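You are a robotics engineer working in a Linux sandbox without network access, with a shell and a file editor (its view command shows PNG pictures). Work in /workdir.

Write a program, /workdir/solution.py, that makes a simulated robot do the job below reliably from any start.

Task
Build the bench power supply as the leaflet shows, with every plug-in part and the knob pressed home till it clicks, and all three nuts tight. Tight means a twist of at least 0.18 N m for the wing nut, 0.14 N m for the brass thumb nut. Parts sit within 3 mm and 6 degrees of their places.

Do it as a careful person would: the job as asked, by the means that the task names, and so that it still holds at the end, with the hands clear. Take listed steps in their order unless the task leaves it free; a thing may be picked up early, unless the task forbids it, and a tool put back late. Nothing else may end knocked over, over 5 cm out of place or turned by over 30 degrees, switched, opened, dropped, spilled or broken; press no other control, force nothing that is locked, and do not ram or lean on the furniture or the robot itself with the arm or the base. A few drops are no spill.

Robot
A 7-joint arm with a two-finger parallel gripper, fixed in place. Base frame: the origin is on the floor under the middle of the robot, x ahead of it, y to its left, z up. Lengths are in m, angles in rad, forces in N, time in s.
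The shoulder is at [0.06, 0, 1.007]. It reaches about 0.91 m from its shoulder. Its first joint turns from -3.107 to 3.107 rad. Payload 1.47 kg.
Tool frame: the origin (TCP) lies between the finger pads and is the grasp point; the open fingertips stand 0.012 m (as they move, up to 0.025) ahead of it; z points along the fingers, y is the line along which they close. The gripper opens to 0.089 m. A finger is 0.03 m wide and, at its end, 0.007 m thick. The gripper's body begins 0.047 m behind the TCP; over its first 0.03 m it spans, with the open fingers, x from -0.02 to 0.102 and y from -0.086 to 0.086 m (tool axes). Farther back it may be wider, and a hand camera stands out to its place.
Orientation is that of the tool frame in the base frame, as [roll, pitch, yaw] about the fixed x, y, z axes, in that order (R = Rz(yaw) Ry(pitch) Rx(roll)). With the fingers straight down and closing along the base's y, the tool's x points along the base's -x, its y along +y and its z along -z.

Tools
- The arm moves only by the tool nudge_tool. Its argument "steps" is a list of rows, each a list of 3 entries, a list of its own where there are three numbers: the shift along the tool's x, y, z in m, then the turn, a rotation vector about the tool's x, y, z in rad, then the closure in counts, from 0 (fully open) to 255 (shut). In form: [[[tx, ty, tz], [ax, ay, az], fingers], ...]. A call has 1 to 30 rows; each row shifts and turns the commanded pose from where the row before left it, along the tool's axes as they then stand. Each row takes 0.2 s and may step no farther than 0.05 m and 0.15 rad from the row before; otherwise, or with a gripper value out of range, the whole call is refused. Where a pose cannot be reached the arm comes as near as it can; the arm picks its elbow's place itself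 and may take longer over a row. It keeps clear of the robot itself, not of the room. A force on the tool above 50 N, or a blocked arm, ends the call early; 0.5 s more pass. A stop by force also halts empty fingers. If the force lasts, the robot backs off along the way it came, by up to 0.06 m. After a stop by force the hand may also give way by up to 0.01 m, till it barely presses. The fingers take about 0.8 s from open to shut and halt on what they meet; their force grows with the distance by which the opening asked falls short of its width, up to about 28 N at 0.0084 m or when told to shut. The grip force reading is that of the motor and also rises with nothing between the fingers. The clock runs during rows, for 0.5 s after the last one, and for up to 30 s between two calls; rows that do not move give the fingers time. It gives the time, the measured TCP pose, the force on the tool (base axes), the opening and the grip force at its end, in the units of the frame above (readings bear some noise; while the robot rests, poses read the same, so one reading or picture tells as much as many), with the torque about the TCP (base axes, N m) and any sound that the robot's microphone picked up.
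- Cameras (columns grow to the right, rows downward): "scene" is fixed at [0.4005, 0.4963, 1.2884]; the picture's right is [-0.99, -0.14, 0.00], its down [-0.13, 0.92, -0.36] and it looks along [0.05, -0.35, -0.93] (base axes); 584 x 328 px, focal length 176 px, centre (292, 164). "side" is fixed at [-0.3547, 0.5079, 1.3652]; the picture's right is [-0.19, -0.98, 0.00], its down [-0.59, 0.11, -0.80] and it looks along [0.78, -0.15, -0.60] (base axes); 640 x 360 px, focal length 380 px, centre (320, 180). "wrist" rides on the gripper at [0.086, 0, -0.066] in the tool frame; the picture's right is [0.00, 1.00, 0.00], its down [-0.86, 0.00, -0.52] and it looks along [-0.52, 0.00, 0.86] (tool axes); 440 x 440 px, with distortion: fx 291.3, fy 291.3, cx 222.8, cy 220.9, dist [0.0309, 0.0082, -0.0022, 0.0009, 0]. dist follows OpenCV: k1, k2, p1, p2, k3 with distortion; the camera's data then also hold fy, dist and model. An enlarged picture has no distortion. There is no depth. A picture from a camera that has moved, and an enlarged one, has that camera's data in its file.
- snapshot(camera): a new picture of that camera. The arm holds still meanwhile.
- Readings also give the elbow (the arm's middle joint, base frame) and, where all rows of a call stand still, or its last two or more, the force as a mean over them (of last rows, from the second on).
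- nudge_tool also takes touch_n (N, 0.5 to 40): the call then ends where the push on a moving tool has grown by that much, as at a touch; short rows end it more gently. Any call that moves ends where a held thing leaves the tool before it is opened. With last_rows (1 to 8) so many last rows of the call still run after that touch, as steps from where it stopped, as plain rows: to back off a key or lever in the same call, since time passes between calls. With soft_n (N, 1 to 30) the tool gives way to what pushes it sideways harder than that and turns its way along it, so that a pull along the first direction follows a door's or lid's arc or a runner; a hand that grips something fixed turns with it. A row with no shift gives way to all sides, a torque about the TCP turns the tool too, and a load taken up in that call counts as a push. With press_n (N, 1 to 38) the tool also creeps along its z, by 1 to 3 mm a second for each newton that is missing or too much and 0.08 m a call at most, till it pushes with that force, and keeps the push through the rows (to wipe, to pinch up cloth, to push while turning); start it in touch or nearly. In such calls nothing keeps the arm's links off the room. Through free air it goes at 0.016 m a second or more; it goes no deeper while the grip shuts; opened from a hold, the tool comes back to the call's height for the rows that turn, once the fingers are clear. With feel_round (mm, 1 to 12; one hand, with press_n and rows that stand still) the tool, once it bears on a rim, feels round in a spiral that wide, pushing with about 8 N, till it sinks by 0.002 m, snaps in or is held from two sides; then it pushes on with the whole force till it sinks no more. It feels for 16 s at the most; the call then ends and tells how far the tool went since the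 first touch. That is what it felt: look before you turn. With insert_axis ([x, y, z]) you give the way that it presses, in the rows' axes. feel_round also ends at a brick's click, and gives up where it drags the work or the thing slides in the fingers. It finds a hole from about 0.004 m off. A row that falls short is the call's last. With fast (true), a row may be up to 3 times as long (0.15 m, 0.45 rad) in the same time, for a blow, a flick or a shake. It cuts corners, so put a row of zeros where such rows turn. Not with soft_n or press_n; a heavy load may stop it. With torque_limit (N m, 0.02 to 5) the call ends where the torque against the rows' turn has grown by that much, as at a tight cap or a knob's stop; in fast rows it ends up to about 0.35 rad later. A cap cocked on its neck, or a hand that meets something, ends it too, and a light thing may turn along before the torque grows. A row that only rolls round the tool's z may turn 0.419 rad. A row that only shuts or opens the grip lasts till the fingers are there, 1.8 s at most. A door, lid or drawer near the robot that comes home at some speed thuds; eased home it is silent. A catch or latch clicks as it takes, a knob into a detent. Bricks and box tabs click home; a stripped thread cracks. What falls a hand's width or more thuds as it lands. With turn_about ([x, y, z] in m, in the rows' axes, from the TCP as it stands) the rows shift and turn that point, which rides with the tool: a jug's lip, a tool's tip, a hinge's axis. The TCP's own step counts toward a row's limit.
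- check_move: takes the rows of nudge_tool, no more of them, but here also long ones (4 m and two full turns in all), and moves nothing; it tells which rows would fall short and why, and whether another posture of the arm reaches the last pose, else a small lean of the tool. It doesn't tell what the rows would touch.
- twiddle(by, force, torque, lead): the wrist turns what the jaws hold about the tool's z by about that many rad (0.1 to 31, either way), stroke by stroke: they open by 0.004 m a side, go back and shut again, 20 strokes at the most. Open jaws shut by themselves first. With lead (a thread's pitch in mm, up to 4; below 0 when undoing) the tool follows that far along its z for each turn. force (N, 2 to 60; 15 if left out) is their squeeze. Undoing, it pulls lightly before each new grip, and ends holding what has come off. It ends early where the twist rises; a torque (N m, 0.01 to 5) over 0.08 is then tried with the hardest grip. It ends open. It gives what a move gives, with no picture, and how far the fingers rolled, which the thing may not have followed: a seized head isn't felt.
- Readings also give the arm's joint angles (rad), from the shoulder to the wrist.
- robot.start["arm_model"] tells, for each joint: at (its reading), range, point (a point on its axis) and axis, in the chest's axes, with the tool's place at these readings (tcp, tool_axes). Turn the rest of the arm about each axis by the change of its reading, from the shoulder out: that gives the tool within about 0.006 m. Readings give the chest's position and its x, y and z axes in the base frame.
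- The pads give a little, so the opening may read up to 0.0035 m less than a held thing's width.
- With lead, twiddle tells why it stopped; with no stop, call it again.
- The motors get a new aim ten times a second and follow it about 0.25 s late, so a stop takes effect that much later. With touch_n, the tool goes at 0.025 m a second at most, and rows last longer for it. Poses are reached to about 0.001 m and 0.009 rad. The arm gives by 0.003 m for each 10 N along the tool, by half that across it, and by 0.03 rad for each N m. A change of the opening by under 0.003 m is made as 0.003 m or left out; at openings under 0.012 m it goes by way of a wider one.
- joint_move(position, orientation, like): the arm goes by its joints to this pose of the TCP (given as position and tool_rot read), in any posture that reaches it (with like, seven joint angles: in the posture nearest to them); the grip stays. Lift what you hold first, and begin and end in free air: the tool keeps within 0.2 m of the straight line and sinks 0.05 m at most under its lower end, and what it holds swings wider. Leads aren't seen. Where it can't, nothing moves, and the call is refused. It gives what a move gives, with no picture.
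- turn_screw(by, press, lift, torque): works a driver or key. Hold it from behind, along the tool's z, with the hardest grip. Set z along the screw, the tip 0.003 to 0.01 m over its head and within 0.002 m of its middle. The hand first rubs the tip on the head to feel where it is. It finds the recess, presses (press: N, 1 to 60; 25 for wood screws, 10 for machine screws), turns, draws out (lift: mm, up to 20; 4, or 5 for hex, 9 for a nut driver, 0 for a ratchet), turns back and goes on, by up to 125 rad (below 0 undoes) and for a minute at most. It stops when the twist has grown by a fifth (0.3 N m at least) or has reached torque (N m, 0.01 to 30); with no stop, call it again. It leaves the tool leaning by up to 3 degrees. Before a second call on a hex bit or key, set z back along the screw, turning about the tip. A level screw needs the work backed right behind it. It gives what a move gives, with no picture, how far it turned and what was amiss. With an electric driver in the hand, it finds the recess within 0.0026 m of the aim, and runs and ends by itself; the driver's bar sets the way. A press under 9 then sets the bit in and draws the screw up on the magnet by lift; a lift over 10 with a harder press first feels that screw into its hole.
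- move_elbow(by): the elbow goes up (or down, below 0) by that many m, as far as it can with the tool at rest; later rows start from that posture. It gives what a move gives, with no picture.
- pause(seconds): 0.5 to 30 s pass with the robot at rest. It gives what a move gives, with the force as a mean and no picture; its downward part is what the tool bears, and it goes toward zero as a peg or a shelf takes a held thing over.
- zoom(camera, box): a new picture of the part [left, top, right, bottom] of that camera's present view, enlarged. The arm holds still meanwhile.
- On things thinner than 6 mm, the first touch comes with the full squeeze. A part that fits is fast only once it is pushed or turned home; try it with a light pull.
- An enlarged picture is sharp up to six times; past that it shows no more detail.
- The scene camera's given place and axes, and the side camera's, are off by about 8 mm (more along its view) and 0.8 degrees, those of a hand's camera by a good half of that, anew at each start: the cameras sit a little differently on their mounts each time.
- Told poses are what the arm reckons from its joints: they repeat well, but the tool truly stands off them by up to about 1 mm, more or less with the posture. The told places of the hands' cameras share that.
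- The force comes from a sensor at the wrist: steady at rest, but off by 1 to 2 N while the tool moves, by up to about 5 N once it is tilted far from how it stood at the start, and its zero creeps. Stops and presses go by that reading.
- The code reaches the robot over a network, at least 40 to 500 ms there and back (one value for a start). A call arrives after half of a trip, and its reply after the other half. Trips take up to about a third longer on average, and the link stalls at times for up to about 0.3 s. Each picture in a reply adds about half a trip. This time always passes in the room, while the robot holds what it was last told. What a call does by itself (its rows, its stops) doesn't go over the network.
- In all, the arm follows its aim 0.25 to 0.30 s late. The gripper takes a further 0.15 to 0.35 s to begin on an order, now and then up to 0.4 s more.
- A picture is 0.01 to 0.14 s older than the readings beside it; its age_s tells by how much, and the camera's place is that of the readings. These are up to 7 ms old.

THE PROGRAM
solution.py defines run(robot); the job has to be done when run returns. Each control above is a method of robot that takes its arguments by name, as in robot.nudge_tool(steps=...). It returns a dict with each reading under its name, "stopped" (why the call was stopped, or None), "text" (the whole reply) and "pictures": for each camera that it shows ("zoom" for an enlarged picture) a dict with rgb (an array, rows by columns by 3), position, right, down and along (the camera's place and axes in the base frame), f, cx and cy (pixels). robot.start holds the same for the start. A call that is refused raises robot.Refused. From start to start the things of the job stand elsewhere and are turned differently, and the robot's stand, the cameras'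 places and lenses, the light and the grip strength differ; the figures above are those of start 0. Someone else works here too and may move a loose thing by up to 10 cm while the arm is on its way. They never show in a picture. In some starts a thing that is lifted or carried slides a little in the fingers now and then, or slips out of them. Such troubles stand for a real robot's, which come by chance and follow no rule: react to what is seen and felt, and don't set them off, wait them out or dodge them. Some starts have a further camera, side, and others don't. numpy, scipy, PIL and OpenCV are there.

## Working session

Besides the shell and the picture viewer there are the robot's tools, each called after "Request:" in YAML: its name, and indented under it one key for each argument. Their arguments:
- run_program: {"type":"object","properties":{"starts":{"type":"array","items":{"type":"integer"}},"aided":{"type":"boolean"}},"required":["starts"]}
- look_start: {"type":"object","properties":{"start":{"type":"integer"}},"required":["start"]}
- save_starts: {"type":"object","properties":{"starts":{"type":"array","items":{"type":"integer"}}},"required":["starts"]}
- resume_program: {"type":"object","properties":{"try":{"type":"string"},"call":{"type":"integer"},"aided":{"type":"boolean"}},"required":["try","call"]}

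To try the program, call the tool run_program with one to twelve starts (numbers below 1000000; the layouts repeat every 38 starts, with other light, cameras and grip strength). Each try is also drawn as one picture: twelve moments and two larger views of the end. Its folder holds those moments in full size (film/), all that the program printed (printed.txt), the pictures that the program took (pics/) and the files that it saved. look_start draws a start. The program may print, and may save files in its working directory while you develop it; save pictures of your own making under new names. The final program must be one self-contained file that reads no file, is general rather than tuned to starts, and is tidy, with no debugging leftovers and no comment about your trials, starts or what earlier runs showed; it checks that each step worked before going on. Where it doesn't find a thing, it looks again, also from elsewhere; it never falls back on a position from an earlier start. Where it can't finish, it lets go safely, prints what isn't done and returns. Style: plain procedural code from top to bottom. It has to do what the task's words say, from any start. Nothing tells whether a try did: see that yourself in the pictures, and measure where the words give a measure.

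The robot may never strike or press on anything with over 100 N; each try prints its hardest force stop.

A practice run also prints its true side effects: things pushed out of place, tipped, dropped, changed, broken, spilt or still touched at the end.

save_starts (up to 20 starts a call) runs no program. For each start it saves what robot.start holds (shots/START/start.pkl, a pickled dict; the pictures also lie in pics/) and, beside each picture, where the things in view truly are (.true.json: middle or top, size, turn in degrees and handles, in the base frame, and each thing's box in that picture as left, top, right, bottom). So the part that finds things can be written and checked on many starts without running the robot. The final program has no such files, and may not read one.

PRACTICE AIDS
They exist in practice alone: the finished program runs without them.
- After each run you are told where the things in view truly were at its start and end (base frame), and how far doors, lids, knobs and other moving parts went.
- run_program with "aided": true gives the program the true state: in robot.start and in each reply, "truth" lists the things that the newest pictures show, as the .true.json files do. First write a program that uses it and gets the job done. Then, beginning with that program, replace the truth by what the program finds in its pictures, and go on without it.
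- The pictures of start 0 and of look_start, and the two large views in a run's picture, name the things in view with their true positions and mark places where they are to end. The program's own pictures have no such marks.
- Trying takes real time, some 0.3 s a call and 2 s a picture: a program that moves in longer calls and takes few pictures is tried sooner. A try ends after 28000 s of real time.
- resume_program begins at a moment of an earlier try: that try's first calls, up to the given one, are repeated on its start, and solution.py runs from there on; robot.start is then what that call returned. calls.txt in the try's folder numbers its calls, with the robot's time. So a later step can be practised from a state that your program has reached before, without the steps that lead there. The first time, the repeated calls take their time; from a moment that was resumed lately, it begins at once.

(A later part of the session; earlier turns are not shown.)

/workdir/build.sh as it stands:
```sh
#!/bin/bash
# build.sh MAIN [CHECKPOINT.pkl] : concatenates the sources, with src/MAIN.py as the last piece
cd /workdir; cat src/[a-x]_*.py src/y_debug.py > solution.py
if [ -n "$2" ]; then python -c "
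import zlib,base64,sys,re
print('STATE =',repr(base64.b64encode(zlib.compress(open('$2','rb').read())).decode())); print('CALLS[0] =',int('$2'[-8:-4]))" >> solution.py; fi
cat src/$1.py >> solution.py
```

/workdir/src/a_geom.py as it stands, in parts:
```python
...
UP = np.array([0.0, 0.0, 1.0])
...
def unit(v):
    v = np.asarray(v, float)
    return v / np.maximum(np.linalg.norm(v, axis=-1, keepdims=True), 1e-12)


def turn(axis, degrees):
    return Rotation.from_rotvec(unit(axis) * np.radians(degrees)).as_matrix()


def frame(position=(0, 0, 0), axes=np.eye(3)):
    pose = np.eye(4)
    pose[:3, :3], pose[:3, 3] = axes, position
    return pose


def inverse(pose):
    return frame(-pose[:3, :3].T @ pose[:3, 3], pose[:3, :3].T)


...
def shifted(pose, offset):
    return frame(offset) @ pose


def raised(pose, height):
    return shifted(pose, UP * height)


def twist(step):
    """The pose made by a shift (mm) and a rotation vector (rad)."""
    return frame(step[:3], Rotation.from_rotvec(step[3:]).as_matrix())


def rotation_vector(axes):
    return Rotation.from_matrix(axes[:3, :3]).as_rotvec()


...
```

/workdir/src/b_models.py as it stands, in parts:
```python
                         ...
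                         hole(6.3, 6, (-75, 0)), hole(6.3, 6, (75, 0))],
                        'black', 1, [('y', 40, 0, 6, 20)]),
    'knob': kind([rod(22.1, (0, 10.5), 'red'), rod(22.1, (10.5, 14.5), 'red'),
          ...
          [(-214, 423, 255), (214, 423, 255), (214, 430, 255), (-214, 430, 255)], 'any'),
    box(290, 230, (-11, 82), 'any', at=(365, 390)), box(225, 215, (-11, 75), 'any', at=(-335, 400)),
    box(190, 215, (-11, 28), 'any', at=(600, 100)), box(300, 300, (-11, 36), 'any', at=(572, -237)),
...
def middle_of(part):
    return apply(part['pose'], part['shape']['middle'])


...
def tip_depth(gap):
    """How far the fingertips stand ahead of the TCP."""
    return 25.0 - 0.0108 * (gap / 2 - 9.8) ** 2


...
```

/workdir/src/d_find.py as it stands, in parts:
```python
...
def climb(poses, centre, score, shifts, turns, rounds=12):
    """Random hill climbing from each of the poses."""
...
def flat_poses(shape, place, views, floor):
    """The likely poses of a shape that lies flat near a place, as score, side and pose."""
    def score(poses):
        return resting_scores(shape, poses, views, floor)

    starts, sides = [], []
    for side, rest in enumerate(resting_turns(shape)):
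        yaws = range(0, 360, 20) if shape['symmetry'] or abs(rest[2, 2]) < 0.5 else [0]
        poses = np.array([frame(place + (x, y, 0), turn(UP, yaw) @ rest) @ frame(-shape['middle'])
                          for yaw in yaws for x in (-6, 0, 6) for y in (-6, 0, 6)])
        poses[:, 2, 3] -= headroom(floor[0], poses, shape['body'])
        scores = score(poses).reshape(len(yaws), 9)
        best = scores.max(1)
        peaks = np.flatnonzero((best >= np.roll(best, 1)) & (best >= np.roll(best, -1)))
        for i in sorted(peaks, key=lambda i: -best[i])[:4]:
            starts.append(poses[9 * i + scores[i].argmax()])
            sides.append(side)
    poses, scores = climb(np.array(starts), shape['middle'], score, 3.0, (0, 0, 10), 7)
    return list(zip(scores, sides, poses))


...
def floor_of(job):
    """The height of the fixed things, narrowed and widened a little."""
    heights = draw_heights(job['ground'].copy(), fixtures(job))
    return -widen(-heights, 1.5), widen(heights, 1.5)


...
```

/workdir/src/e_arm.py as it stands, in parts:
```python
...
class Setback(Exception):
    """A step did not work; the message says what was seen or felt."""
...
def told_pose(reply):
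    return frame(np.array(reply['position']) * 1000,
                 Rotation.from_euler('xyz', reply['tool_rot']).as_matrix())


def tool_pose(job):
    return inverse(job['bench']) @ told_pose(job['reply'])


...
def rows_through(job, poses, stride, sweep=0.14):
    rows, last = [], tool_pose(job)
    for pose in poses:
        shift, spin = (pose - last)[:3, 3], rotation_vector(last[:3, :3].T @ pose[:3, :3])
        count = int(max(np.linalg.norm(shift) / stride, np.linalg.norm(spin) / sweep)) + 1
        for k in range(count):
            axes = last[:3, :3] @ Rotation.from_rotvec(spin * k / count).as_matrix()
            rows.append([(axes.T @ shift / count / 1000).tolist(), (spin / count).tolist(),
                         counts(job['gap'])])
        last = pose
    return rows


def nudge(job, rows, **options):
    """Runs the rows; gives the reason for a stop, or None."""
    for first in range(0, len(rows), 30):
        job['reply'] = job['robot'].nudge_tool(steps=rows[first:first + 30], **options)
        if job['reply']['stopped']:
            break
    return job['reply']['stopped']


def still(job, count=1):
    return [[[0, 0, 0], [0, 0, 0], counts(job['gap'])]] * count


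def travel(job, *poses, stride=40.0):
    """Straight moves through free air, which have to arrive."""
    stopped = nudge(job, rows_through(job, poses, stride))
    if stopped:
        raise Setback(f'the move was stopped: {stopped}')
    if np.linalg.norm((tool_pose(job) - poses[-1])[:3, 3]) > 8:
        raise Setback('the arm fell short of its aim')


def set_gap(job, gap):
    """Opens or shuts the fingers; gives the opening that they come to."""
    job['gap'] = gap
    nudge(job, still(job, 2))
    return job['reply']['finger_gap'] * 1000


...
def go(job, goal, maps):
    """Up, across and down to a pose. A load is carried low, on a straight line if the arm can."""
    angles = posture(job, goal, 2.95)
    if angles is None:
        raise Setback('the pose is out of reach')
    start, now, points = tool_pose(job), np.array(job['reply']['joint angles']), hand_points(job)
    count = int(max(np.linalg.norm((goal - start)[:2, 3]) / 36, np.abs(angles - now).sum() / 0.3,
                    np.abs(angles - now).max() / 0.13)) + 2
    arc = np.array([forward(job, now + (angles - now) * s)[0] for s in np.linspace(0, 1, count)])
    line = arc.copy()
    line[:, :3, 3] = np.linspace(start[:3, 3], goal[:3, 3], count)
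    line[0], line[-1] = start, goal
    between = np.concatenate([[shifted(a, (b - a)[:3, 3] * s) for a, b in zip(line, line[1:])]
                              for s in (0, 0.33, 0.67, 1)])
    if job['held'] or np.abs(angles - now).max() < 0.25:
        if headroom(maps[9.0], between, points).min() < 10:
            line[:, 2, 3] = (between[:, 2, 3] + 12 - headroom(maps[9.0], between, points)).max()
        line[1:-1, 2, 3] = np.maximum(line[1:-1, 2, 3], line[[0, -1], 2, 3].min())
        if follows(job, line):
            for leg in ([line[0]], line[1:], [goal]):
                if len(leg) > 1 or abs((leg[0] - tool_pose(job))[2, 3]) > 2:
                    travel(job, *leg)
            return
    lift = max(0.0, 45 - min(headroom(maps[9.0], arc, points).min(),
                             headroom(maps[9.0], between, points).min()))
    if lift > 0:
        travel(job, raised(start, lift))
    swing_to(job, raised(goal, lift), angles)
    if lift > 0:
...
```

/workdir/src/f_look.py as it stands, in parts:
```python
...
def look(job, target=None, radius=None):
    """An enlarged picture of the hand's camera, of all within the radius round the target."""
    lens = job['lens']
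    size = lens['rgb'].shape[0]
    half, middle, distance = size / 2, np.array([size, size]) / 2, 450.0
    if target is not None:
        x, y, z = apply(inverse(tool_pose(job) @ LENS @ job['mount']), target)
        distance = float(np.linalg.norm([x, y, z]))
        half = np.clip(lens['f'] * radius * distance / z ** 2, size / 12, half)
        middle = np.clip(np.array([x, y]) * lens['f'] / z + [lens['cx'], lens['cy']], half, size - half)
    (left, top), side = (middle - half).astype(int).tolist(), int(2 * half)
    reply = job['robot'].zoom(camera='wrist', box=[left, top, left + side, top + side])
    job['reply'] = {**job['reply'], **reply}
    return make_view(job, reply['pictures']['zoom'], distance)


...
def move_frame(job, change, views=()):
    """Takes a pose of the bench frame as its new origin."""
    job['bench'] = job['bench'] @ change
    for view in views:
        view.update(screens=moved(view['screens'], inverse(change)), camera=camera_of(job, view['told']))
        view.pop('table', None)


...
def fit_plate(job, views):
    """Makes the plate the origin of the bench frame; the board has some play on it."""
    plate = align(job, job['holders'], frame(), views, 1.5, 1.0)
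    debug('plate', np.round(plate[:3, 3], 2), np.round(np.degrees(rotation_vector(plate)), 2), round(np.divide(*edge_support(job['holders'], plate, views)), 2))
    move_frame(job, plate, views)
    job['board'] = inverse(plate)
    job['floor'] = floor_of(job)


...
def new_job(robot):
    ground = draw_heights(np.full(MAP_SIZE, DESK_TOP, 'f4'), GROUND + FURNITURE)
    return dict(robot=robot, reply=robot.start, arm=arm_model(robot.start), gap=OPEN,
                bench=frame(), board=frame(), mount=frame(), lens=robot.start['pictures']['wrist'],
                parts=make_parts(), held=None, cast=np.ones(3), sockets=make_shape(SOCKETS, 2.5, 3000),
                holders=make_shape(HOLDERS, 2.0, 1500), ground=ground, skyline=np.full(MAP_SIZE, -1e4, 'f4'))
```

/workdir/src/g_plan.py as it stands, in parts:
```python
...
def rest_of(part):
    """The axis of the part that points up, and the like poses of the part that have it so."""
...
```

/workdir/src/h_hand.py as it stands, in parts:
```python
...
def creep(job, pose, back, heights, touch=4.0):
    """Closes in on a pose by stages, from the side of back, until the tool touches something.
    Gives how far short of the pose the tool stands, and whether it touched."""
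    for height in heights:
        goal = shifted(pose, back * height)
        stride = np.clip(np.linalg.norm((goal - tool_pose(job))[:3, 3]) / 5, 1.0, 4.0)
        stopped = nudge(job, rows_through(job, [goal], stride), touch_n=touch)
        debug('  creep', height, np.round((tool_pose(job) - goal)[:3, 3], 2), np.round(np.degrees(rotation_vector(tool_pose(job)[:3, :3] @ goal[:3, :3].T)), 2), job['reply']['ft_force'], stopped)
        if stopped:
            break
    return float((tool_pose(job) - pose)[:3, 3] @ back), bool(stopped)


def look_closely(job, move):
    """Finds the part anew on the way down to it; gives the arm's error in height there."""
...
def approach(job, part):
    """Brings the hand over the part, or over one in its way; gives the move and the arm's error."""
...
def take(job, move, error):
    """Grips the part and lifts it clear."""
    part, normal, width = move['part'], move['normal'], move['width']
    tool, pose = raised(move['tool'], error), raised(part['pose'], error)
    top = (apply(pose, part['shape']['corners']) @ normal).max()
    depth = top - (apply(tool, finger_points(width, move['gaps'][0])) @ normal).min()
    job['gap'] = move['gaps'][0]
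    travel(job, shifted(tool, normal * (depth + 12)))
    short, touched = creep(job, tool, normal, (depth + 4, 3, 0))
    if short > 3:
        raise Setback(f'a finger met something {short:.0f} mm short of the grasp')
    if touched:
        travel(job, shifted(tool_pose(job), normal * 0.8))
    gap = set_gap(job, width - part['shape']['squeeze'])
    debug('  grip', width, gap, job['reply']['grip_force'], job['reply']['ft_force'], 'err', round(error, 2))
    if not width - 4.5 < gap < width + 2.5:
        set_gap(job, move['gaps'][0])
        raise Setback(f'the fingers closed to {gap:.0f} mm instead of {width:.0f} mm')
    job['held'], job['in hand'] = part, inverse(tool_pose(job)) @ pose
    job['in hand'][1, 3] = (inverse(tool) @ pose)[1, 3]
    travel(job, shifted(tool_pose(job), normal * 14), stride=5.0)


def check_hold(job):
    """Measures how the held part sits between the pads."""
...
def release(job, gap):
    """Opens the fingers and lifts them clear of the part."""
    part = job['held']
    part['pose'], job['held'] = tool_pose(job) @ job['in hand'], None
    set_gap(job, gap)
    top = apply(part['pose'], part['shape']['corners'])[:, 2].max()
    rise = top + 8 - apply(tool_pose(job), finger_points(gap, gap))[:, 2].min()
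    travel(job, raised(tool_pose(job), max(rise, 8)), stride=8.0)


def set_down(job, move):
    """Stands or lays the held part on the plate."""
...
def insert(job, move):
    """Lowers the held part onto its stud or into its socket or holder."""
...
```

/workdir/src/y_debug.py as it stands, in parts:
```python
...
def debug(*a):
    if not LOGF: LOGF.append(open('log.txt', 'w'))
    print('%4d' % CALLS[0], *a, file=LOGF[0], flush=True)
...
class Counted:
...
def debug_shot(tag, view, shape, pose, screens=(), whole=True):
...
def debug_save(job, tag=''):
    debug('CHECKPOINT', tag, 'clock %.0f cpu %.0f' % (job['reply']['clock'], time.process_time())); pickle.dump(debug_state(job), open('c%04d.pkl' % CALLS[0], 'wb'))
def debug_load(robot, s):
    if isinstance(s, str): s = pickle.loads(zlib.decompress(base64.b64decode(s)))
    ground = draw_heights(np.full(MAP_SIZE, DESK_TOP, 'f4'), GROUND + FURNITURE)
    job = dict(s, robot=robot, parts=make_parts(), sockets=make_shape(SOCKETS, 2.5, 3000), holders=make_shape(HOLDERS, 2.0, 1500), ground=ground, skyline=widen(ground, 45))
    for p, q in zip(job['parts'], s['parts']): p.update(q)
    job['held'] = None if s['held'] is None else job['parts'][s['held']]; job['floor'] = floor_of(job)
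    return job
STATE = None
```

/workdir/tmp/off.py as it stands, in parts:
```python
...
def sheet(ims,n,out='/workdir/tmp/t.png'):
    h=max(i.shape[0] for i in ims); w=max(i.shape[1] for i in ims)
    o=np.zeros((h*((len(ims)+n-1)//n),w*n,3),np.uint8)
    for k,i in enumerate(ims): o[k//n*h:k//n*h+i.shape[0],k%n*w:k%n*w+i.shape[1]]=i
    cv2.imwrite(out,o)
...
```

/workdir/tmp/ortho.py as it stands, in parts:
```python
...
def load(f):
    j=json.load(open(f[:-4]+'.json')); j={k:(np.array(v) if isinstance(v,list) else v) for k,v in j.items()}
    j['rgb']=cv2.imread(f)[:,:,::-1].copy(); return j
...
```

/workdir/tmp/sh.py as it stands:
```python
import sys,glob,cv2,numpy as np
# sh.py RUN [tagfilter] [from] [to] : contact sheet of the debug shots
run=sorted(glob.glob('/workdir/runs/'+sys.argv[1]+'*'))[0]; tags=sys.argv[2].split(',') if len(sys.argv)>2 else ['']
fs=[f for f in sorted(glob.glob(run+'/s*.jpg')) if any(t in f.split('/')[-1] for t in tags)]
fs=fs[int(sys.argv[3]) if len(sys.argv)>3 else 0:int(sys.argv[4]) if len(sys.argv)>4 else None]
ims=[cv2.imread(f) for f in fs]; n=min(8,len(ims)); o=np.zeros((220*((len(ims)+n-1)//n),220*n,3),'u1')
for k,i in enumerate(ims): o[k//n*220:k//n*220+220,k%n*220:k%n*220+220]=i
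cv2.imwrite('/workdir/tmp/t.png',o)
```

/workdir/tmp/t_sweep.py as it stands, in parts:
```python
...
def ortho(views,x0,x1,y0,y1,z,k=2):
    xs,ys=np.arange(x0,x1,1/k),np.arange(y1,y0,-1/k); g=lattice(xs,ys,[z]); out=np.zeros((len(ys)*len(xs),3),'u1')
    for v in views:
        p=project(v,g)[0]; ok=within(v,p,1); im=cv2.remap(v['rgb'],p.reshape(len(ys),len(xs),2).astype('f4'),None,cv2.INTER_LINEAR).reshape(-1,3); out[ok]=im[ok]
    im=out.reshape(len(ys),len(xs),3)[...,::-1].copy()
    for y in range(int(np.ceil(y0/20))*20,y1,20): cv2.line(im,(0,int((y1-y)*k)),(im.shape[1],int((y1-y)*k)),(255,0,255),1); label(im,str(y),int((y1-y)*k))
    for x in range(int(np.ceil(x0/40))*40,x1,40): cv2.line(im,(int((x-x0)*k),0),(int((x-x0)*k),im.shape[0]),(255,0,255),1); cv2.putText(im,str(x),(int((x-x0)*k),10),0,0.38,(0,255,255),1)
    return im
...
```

```bash
cd /workdir
python - <<'E'
p='src/e_arm.py'; s=open(p).read()
s=s.replace("    rows, last = [], tool_pose(job)\n","    rows, last = [], job['aim']\n")
a=s.index("def nudge"); b=s.index("def still")
s=s[:a]+'''def nudge(job, rows, **options):
    """Runs the rows and keeps track of the commanded pose; gives the reason for a stop, or None."""
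    for first in range(0, len(rows), 30):
        start = job['aim']
        job['reply'] = job['robot'].nudge_tool(steps=rows[first:first + 30], **options)
        for shift, spin, _ in rows[first:first + 30]:
            job['aim'] = job['aim'] @ twist(np.r_[np.multiply(shift, 1000), spin])
        if job['reply']['stopped'] or 'press_n' in options:
            way = options.get('insert_axis', unit((inverse(start) @ job['aim'])[:3, 3]))
            way = job['aim'][:3, :3] @ way
            job['aim'] = shifted(job['aim'], way * ((tool_pose(job) - job['aim'])[:3, 3] @ way))
            mend_aim(job, 1.0)
            return job['reply']['stopped']
    return None


def mend_aim(job, share):
    """Where the tool is further from the aim than the motors' steps explain, the aim is wrong."""
    error = inverse(job['aim']) @ tool_pose(job)
    shift, spin = error[:3, 3], rotation_vector(error)
    job['aim'] = job['aim'] @ twist(share * np.r_[shift * (np.linalg.norm(shift) > 0.85),
                                                  spin * (np.linalg.norm(spin) > 0.0075)])


'''+s[b:]
s=s.replace("""    if np.linalg.norm((tool_pose(job) - poses[-1])[:3, 3]) > 8:
        raise Setback('the arm fell short of its aim')
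""","""    mend_aim(job, 0.6)
    if np.linalg.norm((tool_pose(job) - poses[-1])[:3, 3]) > 12:
        job['aim'] = tool_pose(job)
        raise Setback('the arm fell short of its aim')
""")
s=s.replace("""    if job['reply']['stopped']:
        raise Setback(f'the move was stopped: {job["reply"]["stopped"]}')""","""    job['aim'] = tool_pose(job) if job['reply']['stopped'] else pose
    if job['reply']['stopped']:
        raise Setback(f'the move was stopped: {job["reply"]["stopped"]}')""")
s=s.replace("start, now, points = tool_pose(job),","start, now, points = job['aim'],")
s=s.replace("abs((leg[0] - tool_pose(job))[2, 3]) > 2","abs((leg[0] - job['aim'])[2, 3]) > 1")
open(p,'w').write(s)
p='src/f_look.py'; s=open(p).read()
s=s.replace("""    job['bench'] = job['bench'] @ change
""","""    job['bench'], job['aim'] = job['bench'] @ change, inverse(change) @ job['aim']
""")
s=s.replace("mount=frame(), lens=robot.start['pictures']['wrist'],","mount=frame(), aim=told_pose(robot.start),\n                lens=robot.start['pictures']['wrist'],")
s=s.replace("    job['reply'] = {**job['reply'], **reply}\n","")
open(p,'w').write(s)
p='src/h_hand.py'; s=open(p).read()
s=s.replace("""        if stopped:
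            break
    return""","""        if stopped:
            break
        mend_aim(job, 0.6)
    return""")
s=s.replace("travel(job, shifted(tool_pose(job), normal * 0.8))","travel(job, shifted(job['aim'], normal))")
s=s.replace("travel(job, shifted(tool_pose(job), normal * 14)","travel(job, shifted(job['aim'], normal * 14)")
s=s.replace("travel(job, raised(tool_pose(job), max(rise, 8))","travel(job, raised(job['aim'], max(rise, 8))")
open(p,'w').write(s)
p='src/y_debug.py'; s=open(p).read()
s=s.replace("job['floor'] = floor_of(job)\n","job['floor'] = floor_of(job); job.setdefault('aim', tool_pose(job))\n")
open(p,'w').write(s)
p='src/b_models.py'; s=open(p).read()
s=s.replace("'black', 1, [('y', 40, 0, 6, 20)]),","'red', 1, [('y', 40, 0, 6, 20)], mark=(-22, 0, 13)),")
open(p,'w').write(s)
p='src/d_find.py'; s=open(p).read()
s=s.replace("""    starts, sides = [], []
""","""    starts, sides, mark = [], [], np.array(shape.get('mark', shape['middle']))
""")
s=s.replace("turn(UP, yaw) @ rest) @ frame(-shape['middle'])","turn(UP, yaw) @ rest) @ frame(-mark)")
s=s.replace("climb(np.array(starts), shape['middle'], score","climb(np.array(starts), mark, score")
open(p,'w').write(s)
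E
./build.sh z_exp; cd tmp; cat > t_bins.py <<'E'
from t_sweep import *
V=pickle.load(open('../runs/011_start1/bins.pkl','rb'))
ims=[]
for z in (70,):
  for k in range(3):
    ims.append(ortho([V[k]],190,530,255,345,z)); ims.append(ortho([V[3+k]],-480,-140,255,345,z))
sheet(ims,2); print([v['camera'][:3,3] for v in V])
E
python t_bins.py
```

```text
[array([489.2 , 239.18, 361.89]), array([213.13, 357.91, 363.7 ]), array([292.01, 160.28, 363.02]), array([-201.05,  386.74,  363.28]), array([-456.83,  229.79,  362.91]), array([-251.24,  180.69,  361.88])]
```

View /workdir/tmp/t.png

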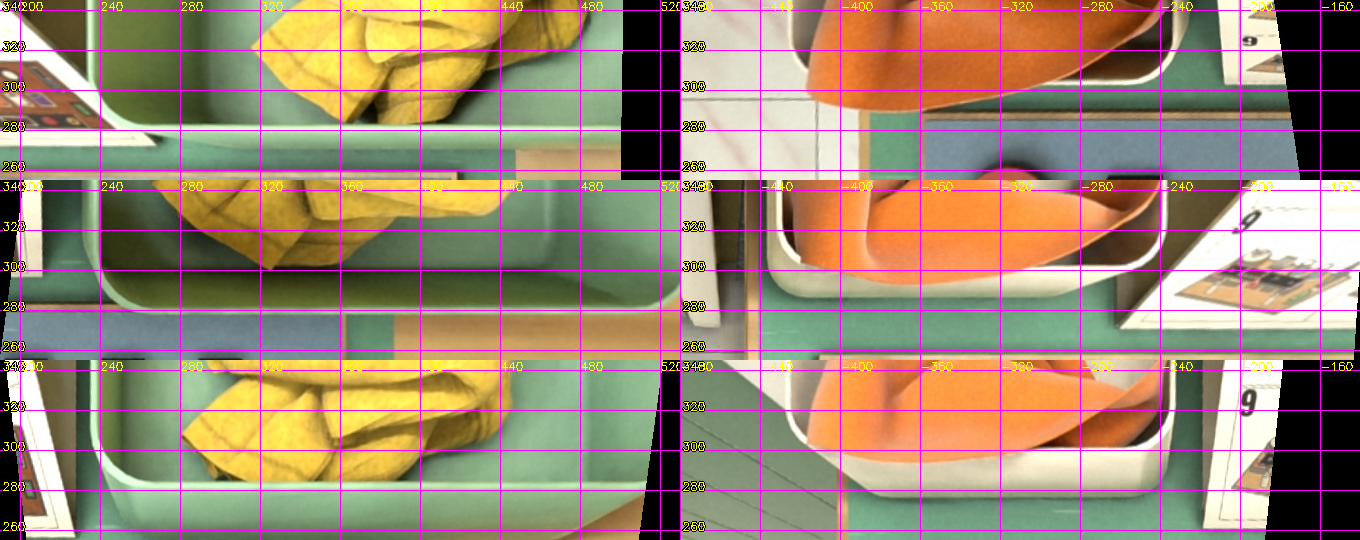

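```bash
cd /workdir && sed -i "s/box(290, 230, (-11, 82), 'any', at=(365, 390)), box(225, 215, (-11, 75), 'any', at=(-335, 400)),/box(296, 230, (-11, 80), 'any', at=(378, 392)), box(210, 220, (-11, 82), 'any', at=(-333, 400)),/" src/b_models.py && cat > src/z_exp.py <<'E'
def run(robot):
    robot = Counted(robot)
    job = debug_load(robot, STATE)
    part = job['parts'][3]
    for k in range(3):
        move, error = approach(job, part)
        take(job, move, error)
        if move['purpose'] == 'mount': break
        set_down(job, move)
        debug_save(job)
    insert(job, move)
    debug_save(job)
    v = look(job, part['seat'][:3, 3] + UP * 12, 25); debug_shot('stud', v, part['shape'], tool_pose(job) @ job['in hand'])
E
./build.sh z_exp runs/011_start1/c0126.pkl
```

```text
(no output)
```

Request:
resume_program:
  try: "011_start1"
  call: 126

```text
start 1: the program crashed; ended at 199 s after 12 calls; force stops 0; side effects: none; picture: runs/014_start1/film.png
truly, at the start (base frame, m): red rubber pad middle [0.162, 0.685, 0.762], turned -45.0 degrees; copper ring transformer middle [0.095, 0.645, 0.765], turned -56.0 degrees; steel clamp disc middle [0.035, 0.558, 0.764], turned -45.0 degrees; white spacer middle [0.464, 0.232, 0.768], turned 34.0 degrees; white spacer middle [0.623, 0.121, 0.768], turned -65.0 degrees; black meter panel middle [0.254, 0.296, 0.77], turned -45.0 degrees; wing nut middle [0.148, 0.492, 0.757], turned -48.0 degrees; orange plug-in relay middle [0.5, 0.123, 0.761], turned -57.0 degrees; white plug-in relay middle [0.642, 0.072, 0.75], turned -107.0 degrees; purple plug-in relay middle [0.434, 0.192, 0.761], turned -107.0 degrees; red blade fuse middle [0.049, 0.477, 0.756], turned 156.0 degrees; yellow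 blade fuse middle [0.148, 0.573, 0.756], turned 122.0 degrees; finned rectifier middle [0.104, 0.436, 0.765], turned 45.0 degrees; green regulator card middle [0.59, 0.144, 0.782], turned -45.0 degrees; green terminal block middle [0.411, 0.133, 0.757], turned 27.0 degrees; blue can capacitor middle [0.522, 0.0, 0.763], turned 47.0 degrees
truly, at the end (base frame, m): red rubber pad middle [0.333, 0.512, 0.764], turned -39.0 degrees; copper ring transformer middle [0.334, 0.512, 0.78], turned -37.0 degrees; steel clamp disc middle [0.333, 0.513, 0.797], turned -43.0 degrees; white spacer middle [0.464, 0.232, 0.768], turned 34.0 degrees; white spacer middle [0.623, 0.121, 0.768], turned -65.0 degrees; black meter panel middle [0.254, 0.296, 0.77], turned -45.0 degrees; wing nut middle [0.146, 0.505, 0.761], turned -23.0 degrees; orange plug-in relay middle [0.5, 0.123, 0.761], turned -54.0 degrees; white plug-in relay middle [0.642, 0.072, 0.75], turned -107.0 degrees; purple plug-in relay middle [0.434, 0.192, 0.761], turned -104.0 degrees; red blade fuse middle [0.049, 0.477, 0.756], turned 156.0 degrees; yellow blade fuse middle [0.148, 0.573, 0.756], turned 122.0 degrees; finned rectifier middle [0.104, 0.436, 0.765], turned 38.0 degrees; green regulator card middle [0.59, 0.144, 0.782], turned -45.0 degrees; green terminal block middle [0.411, 0.133, 0.757], turned 24.0 degrees; blue can capacitor middle [0.522, 0.0, 0.763], turned 47.0 degrees
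Traceback (most recent call last):
  File "solution.py", line 1700, in run
    take(job, move, error)
    ~~~~^^^^^^^^^^^^^^^^^^
  File "solution.py", line 1544, in take
    raise Setback(f'the fingers closed to {gap:.0f} mm instead of {width:.0f} mm')
<run_path>.Setback: the fingers closed to 0 mm instead of 32 mm
```

```bash
cd /workdir && cut -c1-190 runs/014_start1/log.txt; python tmp/sh.py 014
```

```text
 126  move wing nut turn 0.15 50h 38l w 32 drop 3.0 [39. 39.] tcp in part [ 7.36 20.3  26.52] to [-342.    104.      0.05]
 132   close wing nut c0.74 e0.72  [-212.68   63.37    6.52] up [0.34 0.94 0.02] [ 0.09  0.06 -0.37] [-0.    0.    0.24]
 132  move wing nut turn 0.15 50h 38l w 32 drop 3.0 [39. 39.] tcp in part [ 7.36 20.3  26.52] to [-342.    104.      0.05]
 134   creep 15.392467160459052 [-0.    0.24 -0.17] [ 0.05 -0.   -0.27] [0.4, 0.9, -0.5] None
 135   creep 3 [ 0.15 -0.06 -0.08] [-0.06 -0.08 -0.26] [0.1, 0.7, -0.8] None
 136   creep 0 [ 0.01  0.01 -0.58] [-0.06 -0.08 -0.26] [0.1, 0.7, -1.3] None
 137   grip 32 0.0 22.8 [0.1, 0.9, -0.6] err -0.37
```

View /workdir/tmp/t.png

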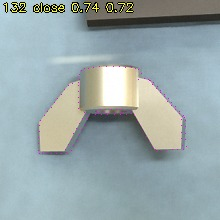

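```bash
cd /workdir && cat > src/z_exp.py <<'E'
def run(robot):
    robot = Counted(robot)
    job = debug_load(robot, STATE)
    part = job['parts'][3]
    for lean, side, z0, sq in ((52, 1, 14, 5), (52, 1, 16, 89), (52, 1, 12.5, 5), (30, 1, 15, 5), (45, 1, 14.5, 89)):
        def mk():
            up, starts = rest_of(part); P = starts[0]
            ahead = -up * np.cos(np.radians(lean)) - UP * np.sin(np.radians(lean))
            for s in (1, -1):
                c = np.array([s, 0, 0.]); axes = np.array([np.cross(c, ahead), c, ahead]).T
                if axes[1, 0] * side > 0: break
            corner = np.array([-15.5 * side, 0, tip_depth(32)])
            return dict(part=part, tool=P @ frame(np.array([0, -6.8, z0]) - axes @ corner, axes), normal=UP, gaps=(39, 39), width=31.2)
        if abs(part['pose'][2, 2]) > 0.5: break
        move = mk(); error = look_closely(job, move); move = mk()
        tool = raised(move['tool'], error)
        travel(job, raised(tool, 18))
        short, touched = creep(job, tool, UP, (4, -4), 3.0)
        debug('TRY', lean, z0, sq, 'short', round(short, 2), touched, job['reply']['ft_force'])
        v = look(job, middle_of(part), 24); debug_shot('open', v, part['shape'], raised(part['pose'], error))
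        gap = set_gap(job, 31.2 - sq); debug('gap', gap, job['reply']['grip_force'], job['reply']['ft_force'])
        v = look(job, middle_of(part), 24); debug_shot('shut', v, part['shape'], raised(part['pose'], error))
        low = job['aim']
        if gap > 27:
            job['held'], job['in hand'] = part, inverse(tool_pose(job)) @ raised(part['pose'], error)
            travel(job, raised(low, 20), stride=5); check_hold(job); debug('gap', set_gap(job, job['gap']))
            travel(job, raised(low, 1), stride=3); job['held'] = None
        set_gap(job, 39); travel(job, raised(low, 30))
E
./build.sh z_exp runs/011_start1/c0126.pkl
```

```text
(no output)
```

Request:
resume_program:
  try: "011_start1"
  call: 126

```text
start 1: the program crashed; ended at 258 s after 67 calls; force stops 0; side effects: none; picture: runs/015_start1/film.png
truly, at the start (base frame, m): red rubber pad middle [0.162, 0.685, 0.762], turned -45.0 degrees; copper ring transformer middle [0.095, 0.645, 0.765], turned -56.0 degrees; steel clamp disc middle [0.035, 0.558, 0.764], turned -45.0 degrees; white spacer middle [0.464, 0.232, 0.768], turned 34.0 degrees; white spacer middle [0.623, 0.121, 0.768], turned -65.0 degrees; black meter panel middle [0.254, 0.296, 0.77], turned -45.0 degrees; wing nut middle [0.148, 0.492, 0.757], turned -48.0 degrees; orange plug-in relay middle [0.5, 0.123, 0.761], turned -57.0 degrees; white plug-in relay middle [0.642, 0.072, 0.75], turned -107.0 degrees; purple plug-in relay middle [0.434, 0.192, 0.761], turned -107.0 degrees; red blade fuse middle [0.049, 0.477, 0.756], turned 156.0 degrees; yellow blade fuse middle [0.148, 0.573, 0.756], turned 122.0 degrees; finned rectifier middle [0.104, 0.436, 0.765], turned 45.0 degrees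; green regulator card middle [0.59, 0.144, 0.782], turned -45.0 degrees; green terminal block middle [0.411, 0.133, 0.757], turned 27.0 degrees; blue can capacitor middle [0.522, 0.0, 0.763], turned 47.0 degrees
truly, at the end (base frame, m): red rubber pad middle [0.333, 0.512, 0.764], turned -39.0 degrees; copper ring transformer middle [0.334, 0.512, 0.78], turned -37.0 degrees; steel clamp disc middle [0.333, 0.513, 0.797], turned -43.0 degrees; white spacer middle [0.464, 0.232, 0.768], turned 34.0 degrees; white spacer middle [0.623, 0.121, 0.768], turned -65.0 degrees; black meter panel middle [0.254, 0.296, 0.77], turned -45.0 degrees; wing nut middle [0.145, 0.49, 0.757], turned -52.0 degrees; orange plug-in relay middle [0.5, 0.123, 0.761], turned -54.0 degrees; white plug-in relay middle [0.642, 0.072, 0.75], turned -107.0 degrees; purple plug-in relay middle [0.434, 0.192, 0.761], turned -104.0 degrees; red blade fuse middle [0.049, 0.477, 0.756], turned 156.0 degrees; yellow blade fuse middle [0.148, 0.573, 0.756], turned 122.0 degrees; finned rectifier middle [0.104, 0.436, 0.765], turned 38.0 degrees; green regulator card middle [0.59, 0.144, 0.782], turned -45.0 degrees; green terminal block middle [0.411, 0.133, 0.757], turned 24.0 degrees; blue can capacitor middle [0.522, 0.0, 0.763], turned 47.0 degrees
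Traceback (most recent call last):
  File "solution.py", line 1719, in run
    travel(job, raised(low, 20), stride=5); check_hold(job); debug('gap', set_gap(job, job['gap']))
    ~~~~~~^^^^^^^^^^^^^^^^^^^^^^^^^^^^^^^^
  File "solution.py", line 956, in travel
    raise Setback(f'the move was stopped: {stopped}')
<run_path>.Setback: the move was stopped: stopped in row 4: the held thing left the tool; the commanded pose is now the measured one
```

```bash
cd /workdir && cut -c1-150 runs/015_start1/log.txt | grep -v creep; python tmp/sh.py 015
```

```text
 132   close wing nut c0.75 e0.89  [-212.32   63.39    5.23] up [0.34 0.94 0.02] [ 0.45  0.08 -1.66] [ 0.   -0.   -0.41]
 135 TRY 52 14 5 short 0.12 True [0.1, 0.7, 0.1]
 137 gap 31.2 12.0 [0.2, 0.7, 0.6]
 140   held wing nut c0.66 e0.68  [-211.91   62.98   24.74] up [0.34 0.94 0.02] [ 0.2  -0.02  0.22] [-0.    0.01  0.  ]
 141 gap 31.2
 150   close wing nut c0.74 e0.86  [-212.14   62.75    3.75] up [0.34 0.94 0.02] [ 0.19 -0.63 -3.13] [-0.    0.   -0.21]
 153 TRY 52 16 89 short 1.45 True [-0.4, 0.7, -0.3]
 155 gap 31.2 28.1 [0.2, 0.7, 0.9]
 158   held wing nut c0.68 e0.68  [-211.9    63.27   22.94] up [0.34 0.94 0.03] [ 0.33 -0.01  0.29] [ 0.   -0.32 -0.  ]
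 159 gap 31.2
 168   close wing nut c0.76 e0.86  [-211.88   62.04    4.57] up [0.34 0.94 0.02] [ 0.25 -0.71 -2.31] [0.   0.   0.42]
 171 TRY 52 12.5 5 short 0.8 True [-0.4, 0.8, -0.3]
 173 gap 31.2 11.0 [0.2, 0.2, 1.5]
 176   held wing nut c0.66 e0.90  [-212.33   62.07   24.16] up [0.34 0.94 0.03] [0.16 0.08 0.2 ] [ 0.   -0.41 -0.  ]
 177 gap 31.2
 186   close wing nut c0.60 e0.82  [-211.83   61.54    4.67] up [0.34 0.94 0.02] [ 0.05 -0.5  -2.21] [-0.    0.   -0.07]
 189 TRY 30 15 5 short 0.6 True [0.5, 0.4, 0.1]
 191 gap 30.8 10.6 [0.7, 0.5, 1.6]
```

View /workdir/tmp/t.png

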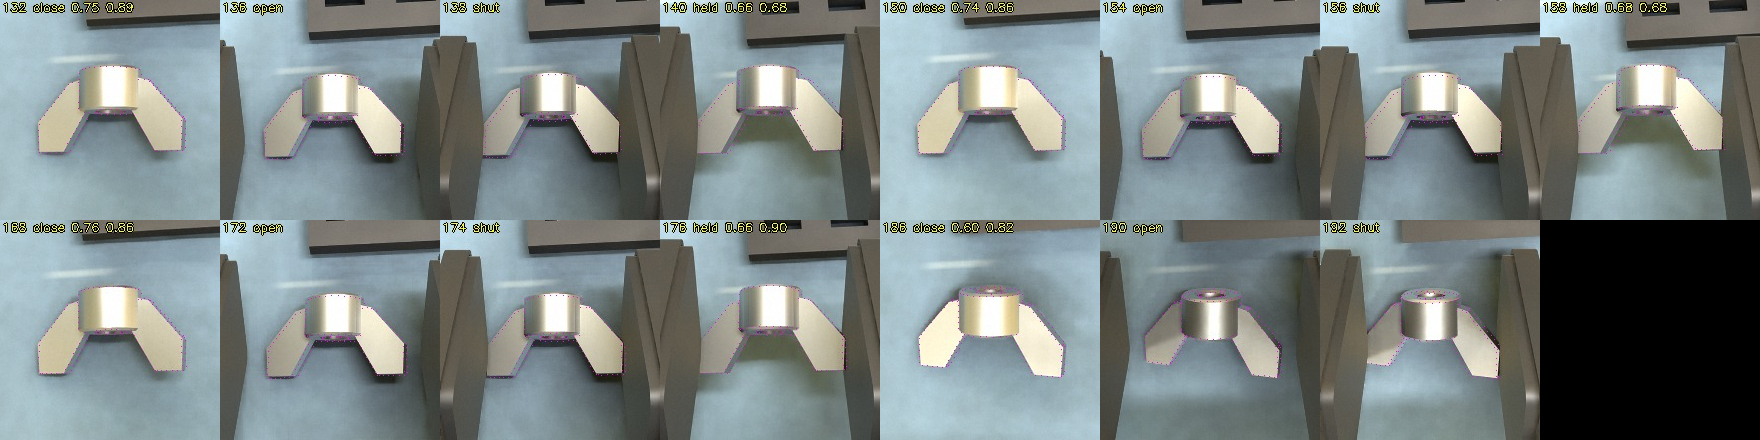

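```bash
cd /workdir; ls; ls src; wc -l src/*; cat build.sh
```

```text
build.sh
pics
runs
shots
solution.py
src
start0
tmp
a_geom.py
b_models.py
c_edges.py
d_find.py
e_arm.py
f_look.py
g_plan.py
h_hand.py
y_debug.py
z_arm.py
z_exp.py
z_survey.py
  155 src/a_geom.py
  293 src/b_models.py
  115 src/c_edges.py
  280 src/d_find.py
  185 src/e_arm.py
  243 src/f_look.py
  204 src/g_plan.py
  156 src/h_hand.py
   60 src/y_debug.py
   21 src/z_arm.py
   28 src/z_exp.py
   10 src/z_survey.py
 1750 total
#!/bin/bash
# build.sh MAIN [CHECKPOINT.pkl] : concatenates the sources, with src/MAIN.py as the last piece
cd /workdir; cat src/[a-x]_*.py src/y_debug.py > solution.py
if [ -n "$2" ]; then python -c "
import zlib,base64,sys,re
print('STATE =',repr(base64.b64encode(zlib.compress(open('$2','rb').read())).decode())); print('CALLS[0] =',int('$2'[-8:-4]))" >> solution.py; fi
cat src/$1.py >> solution.py
```

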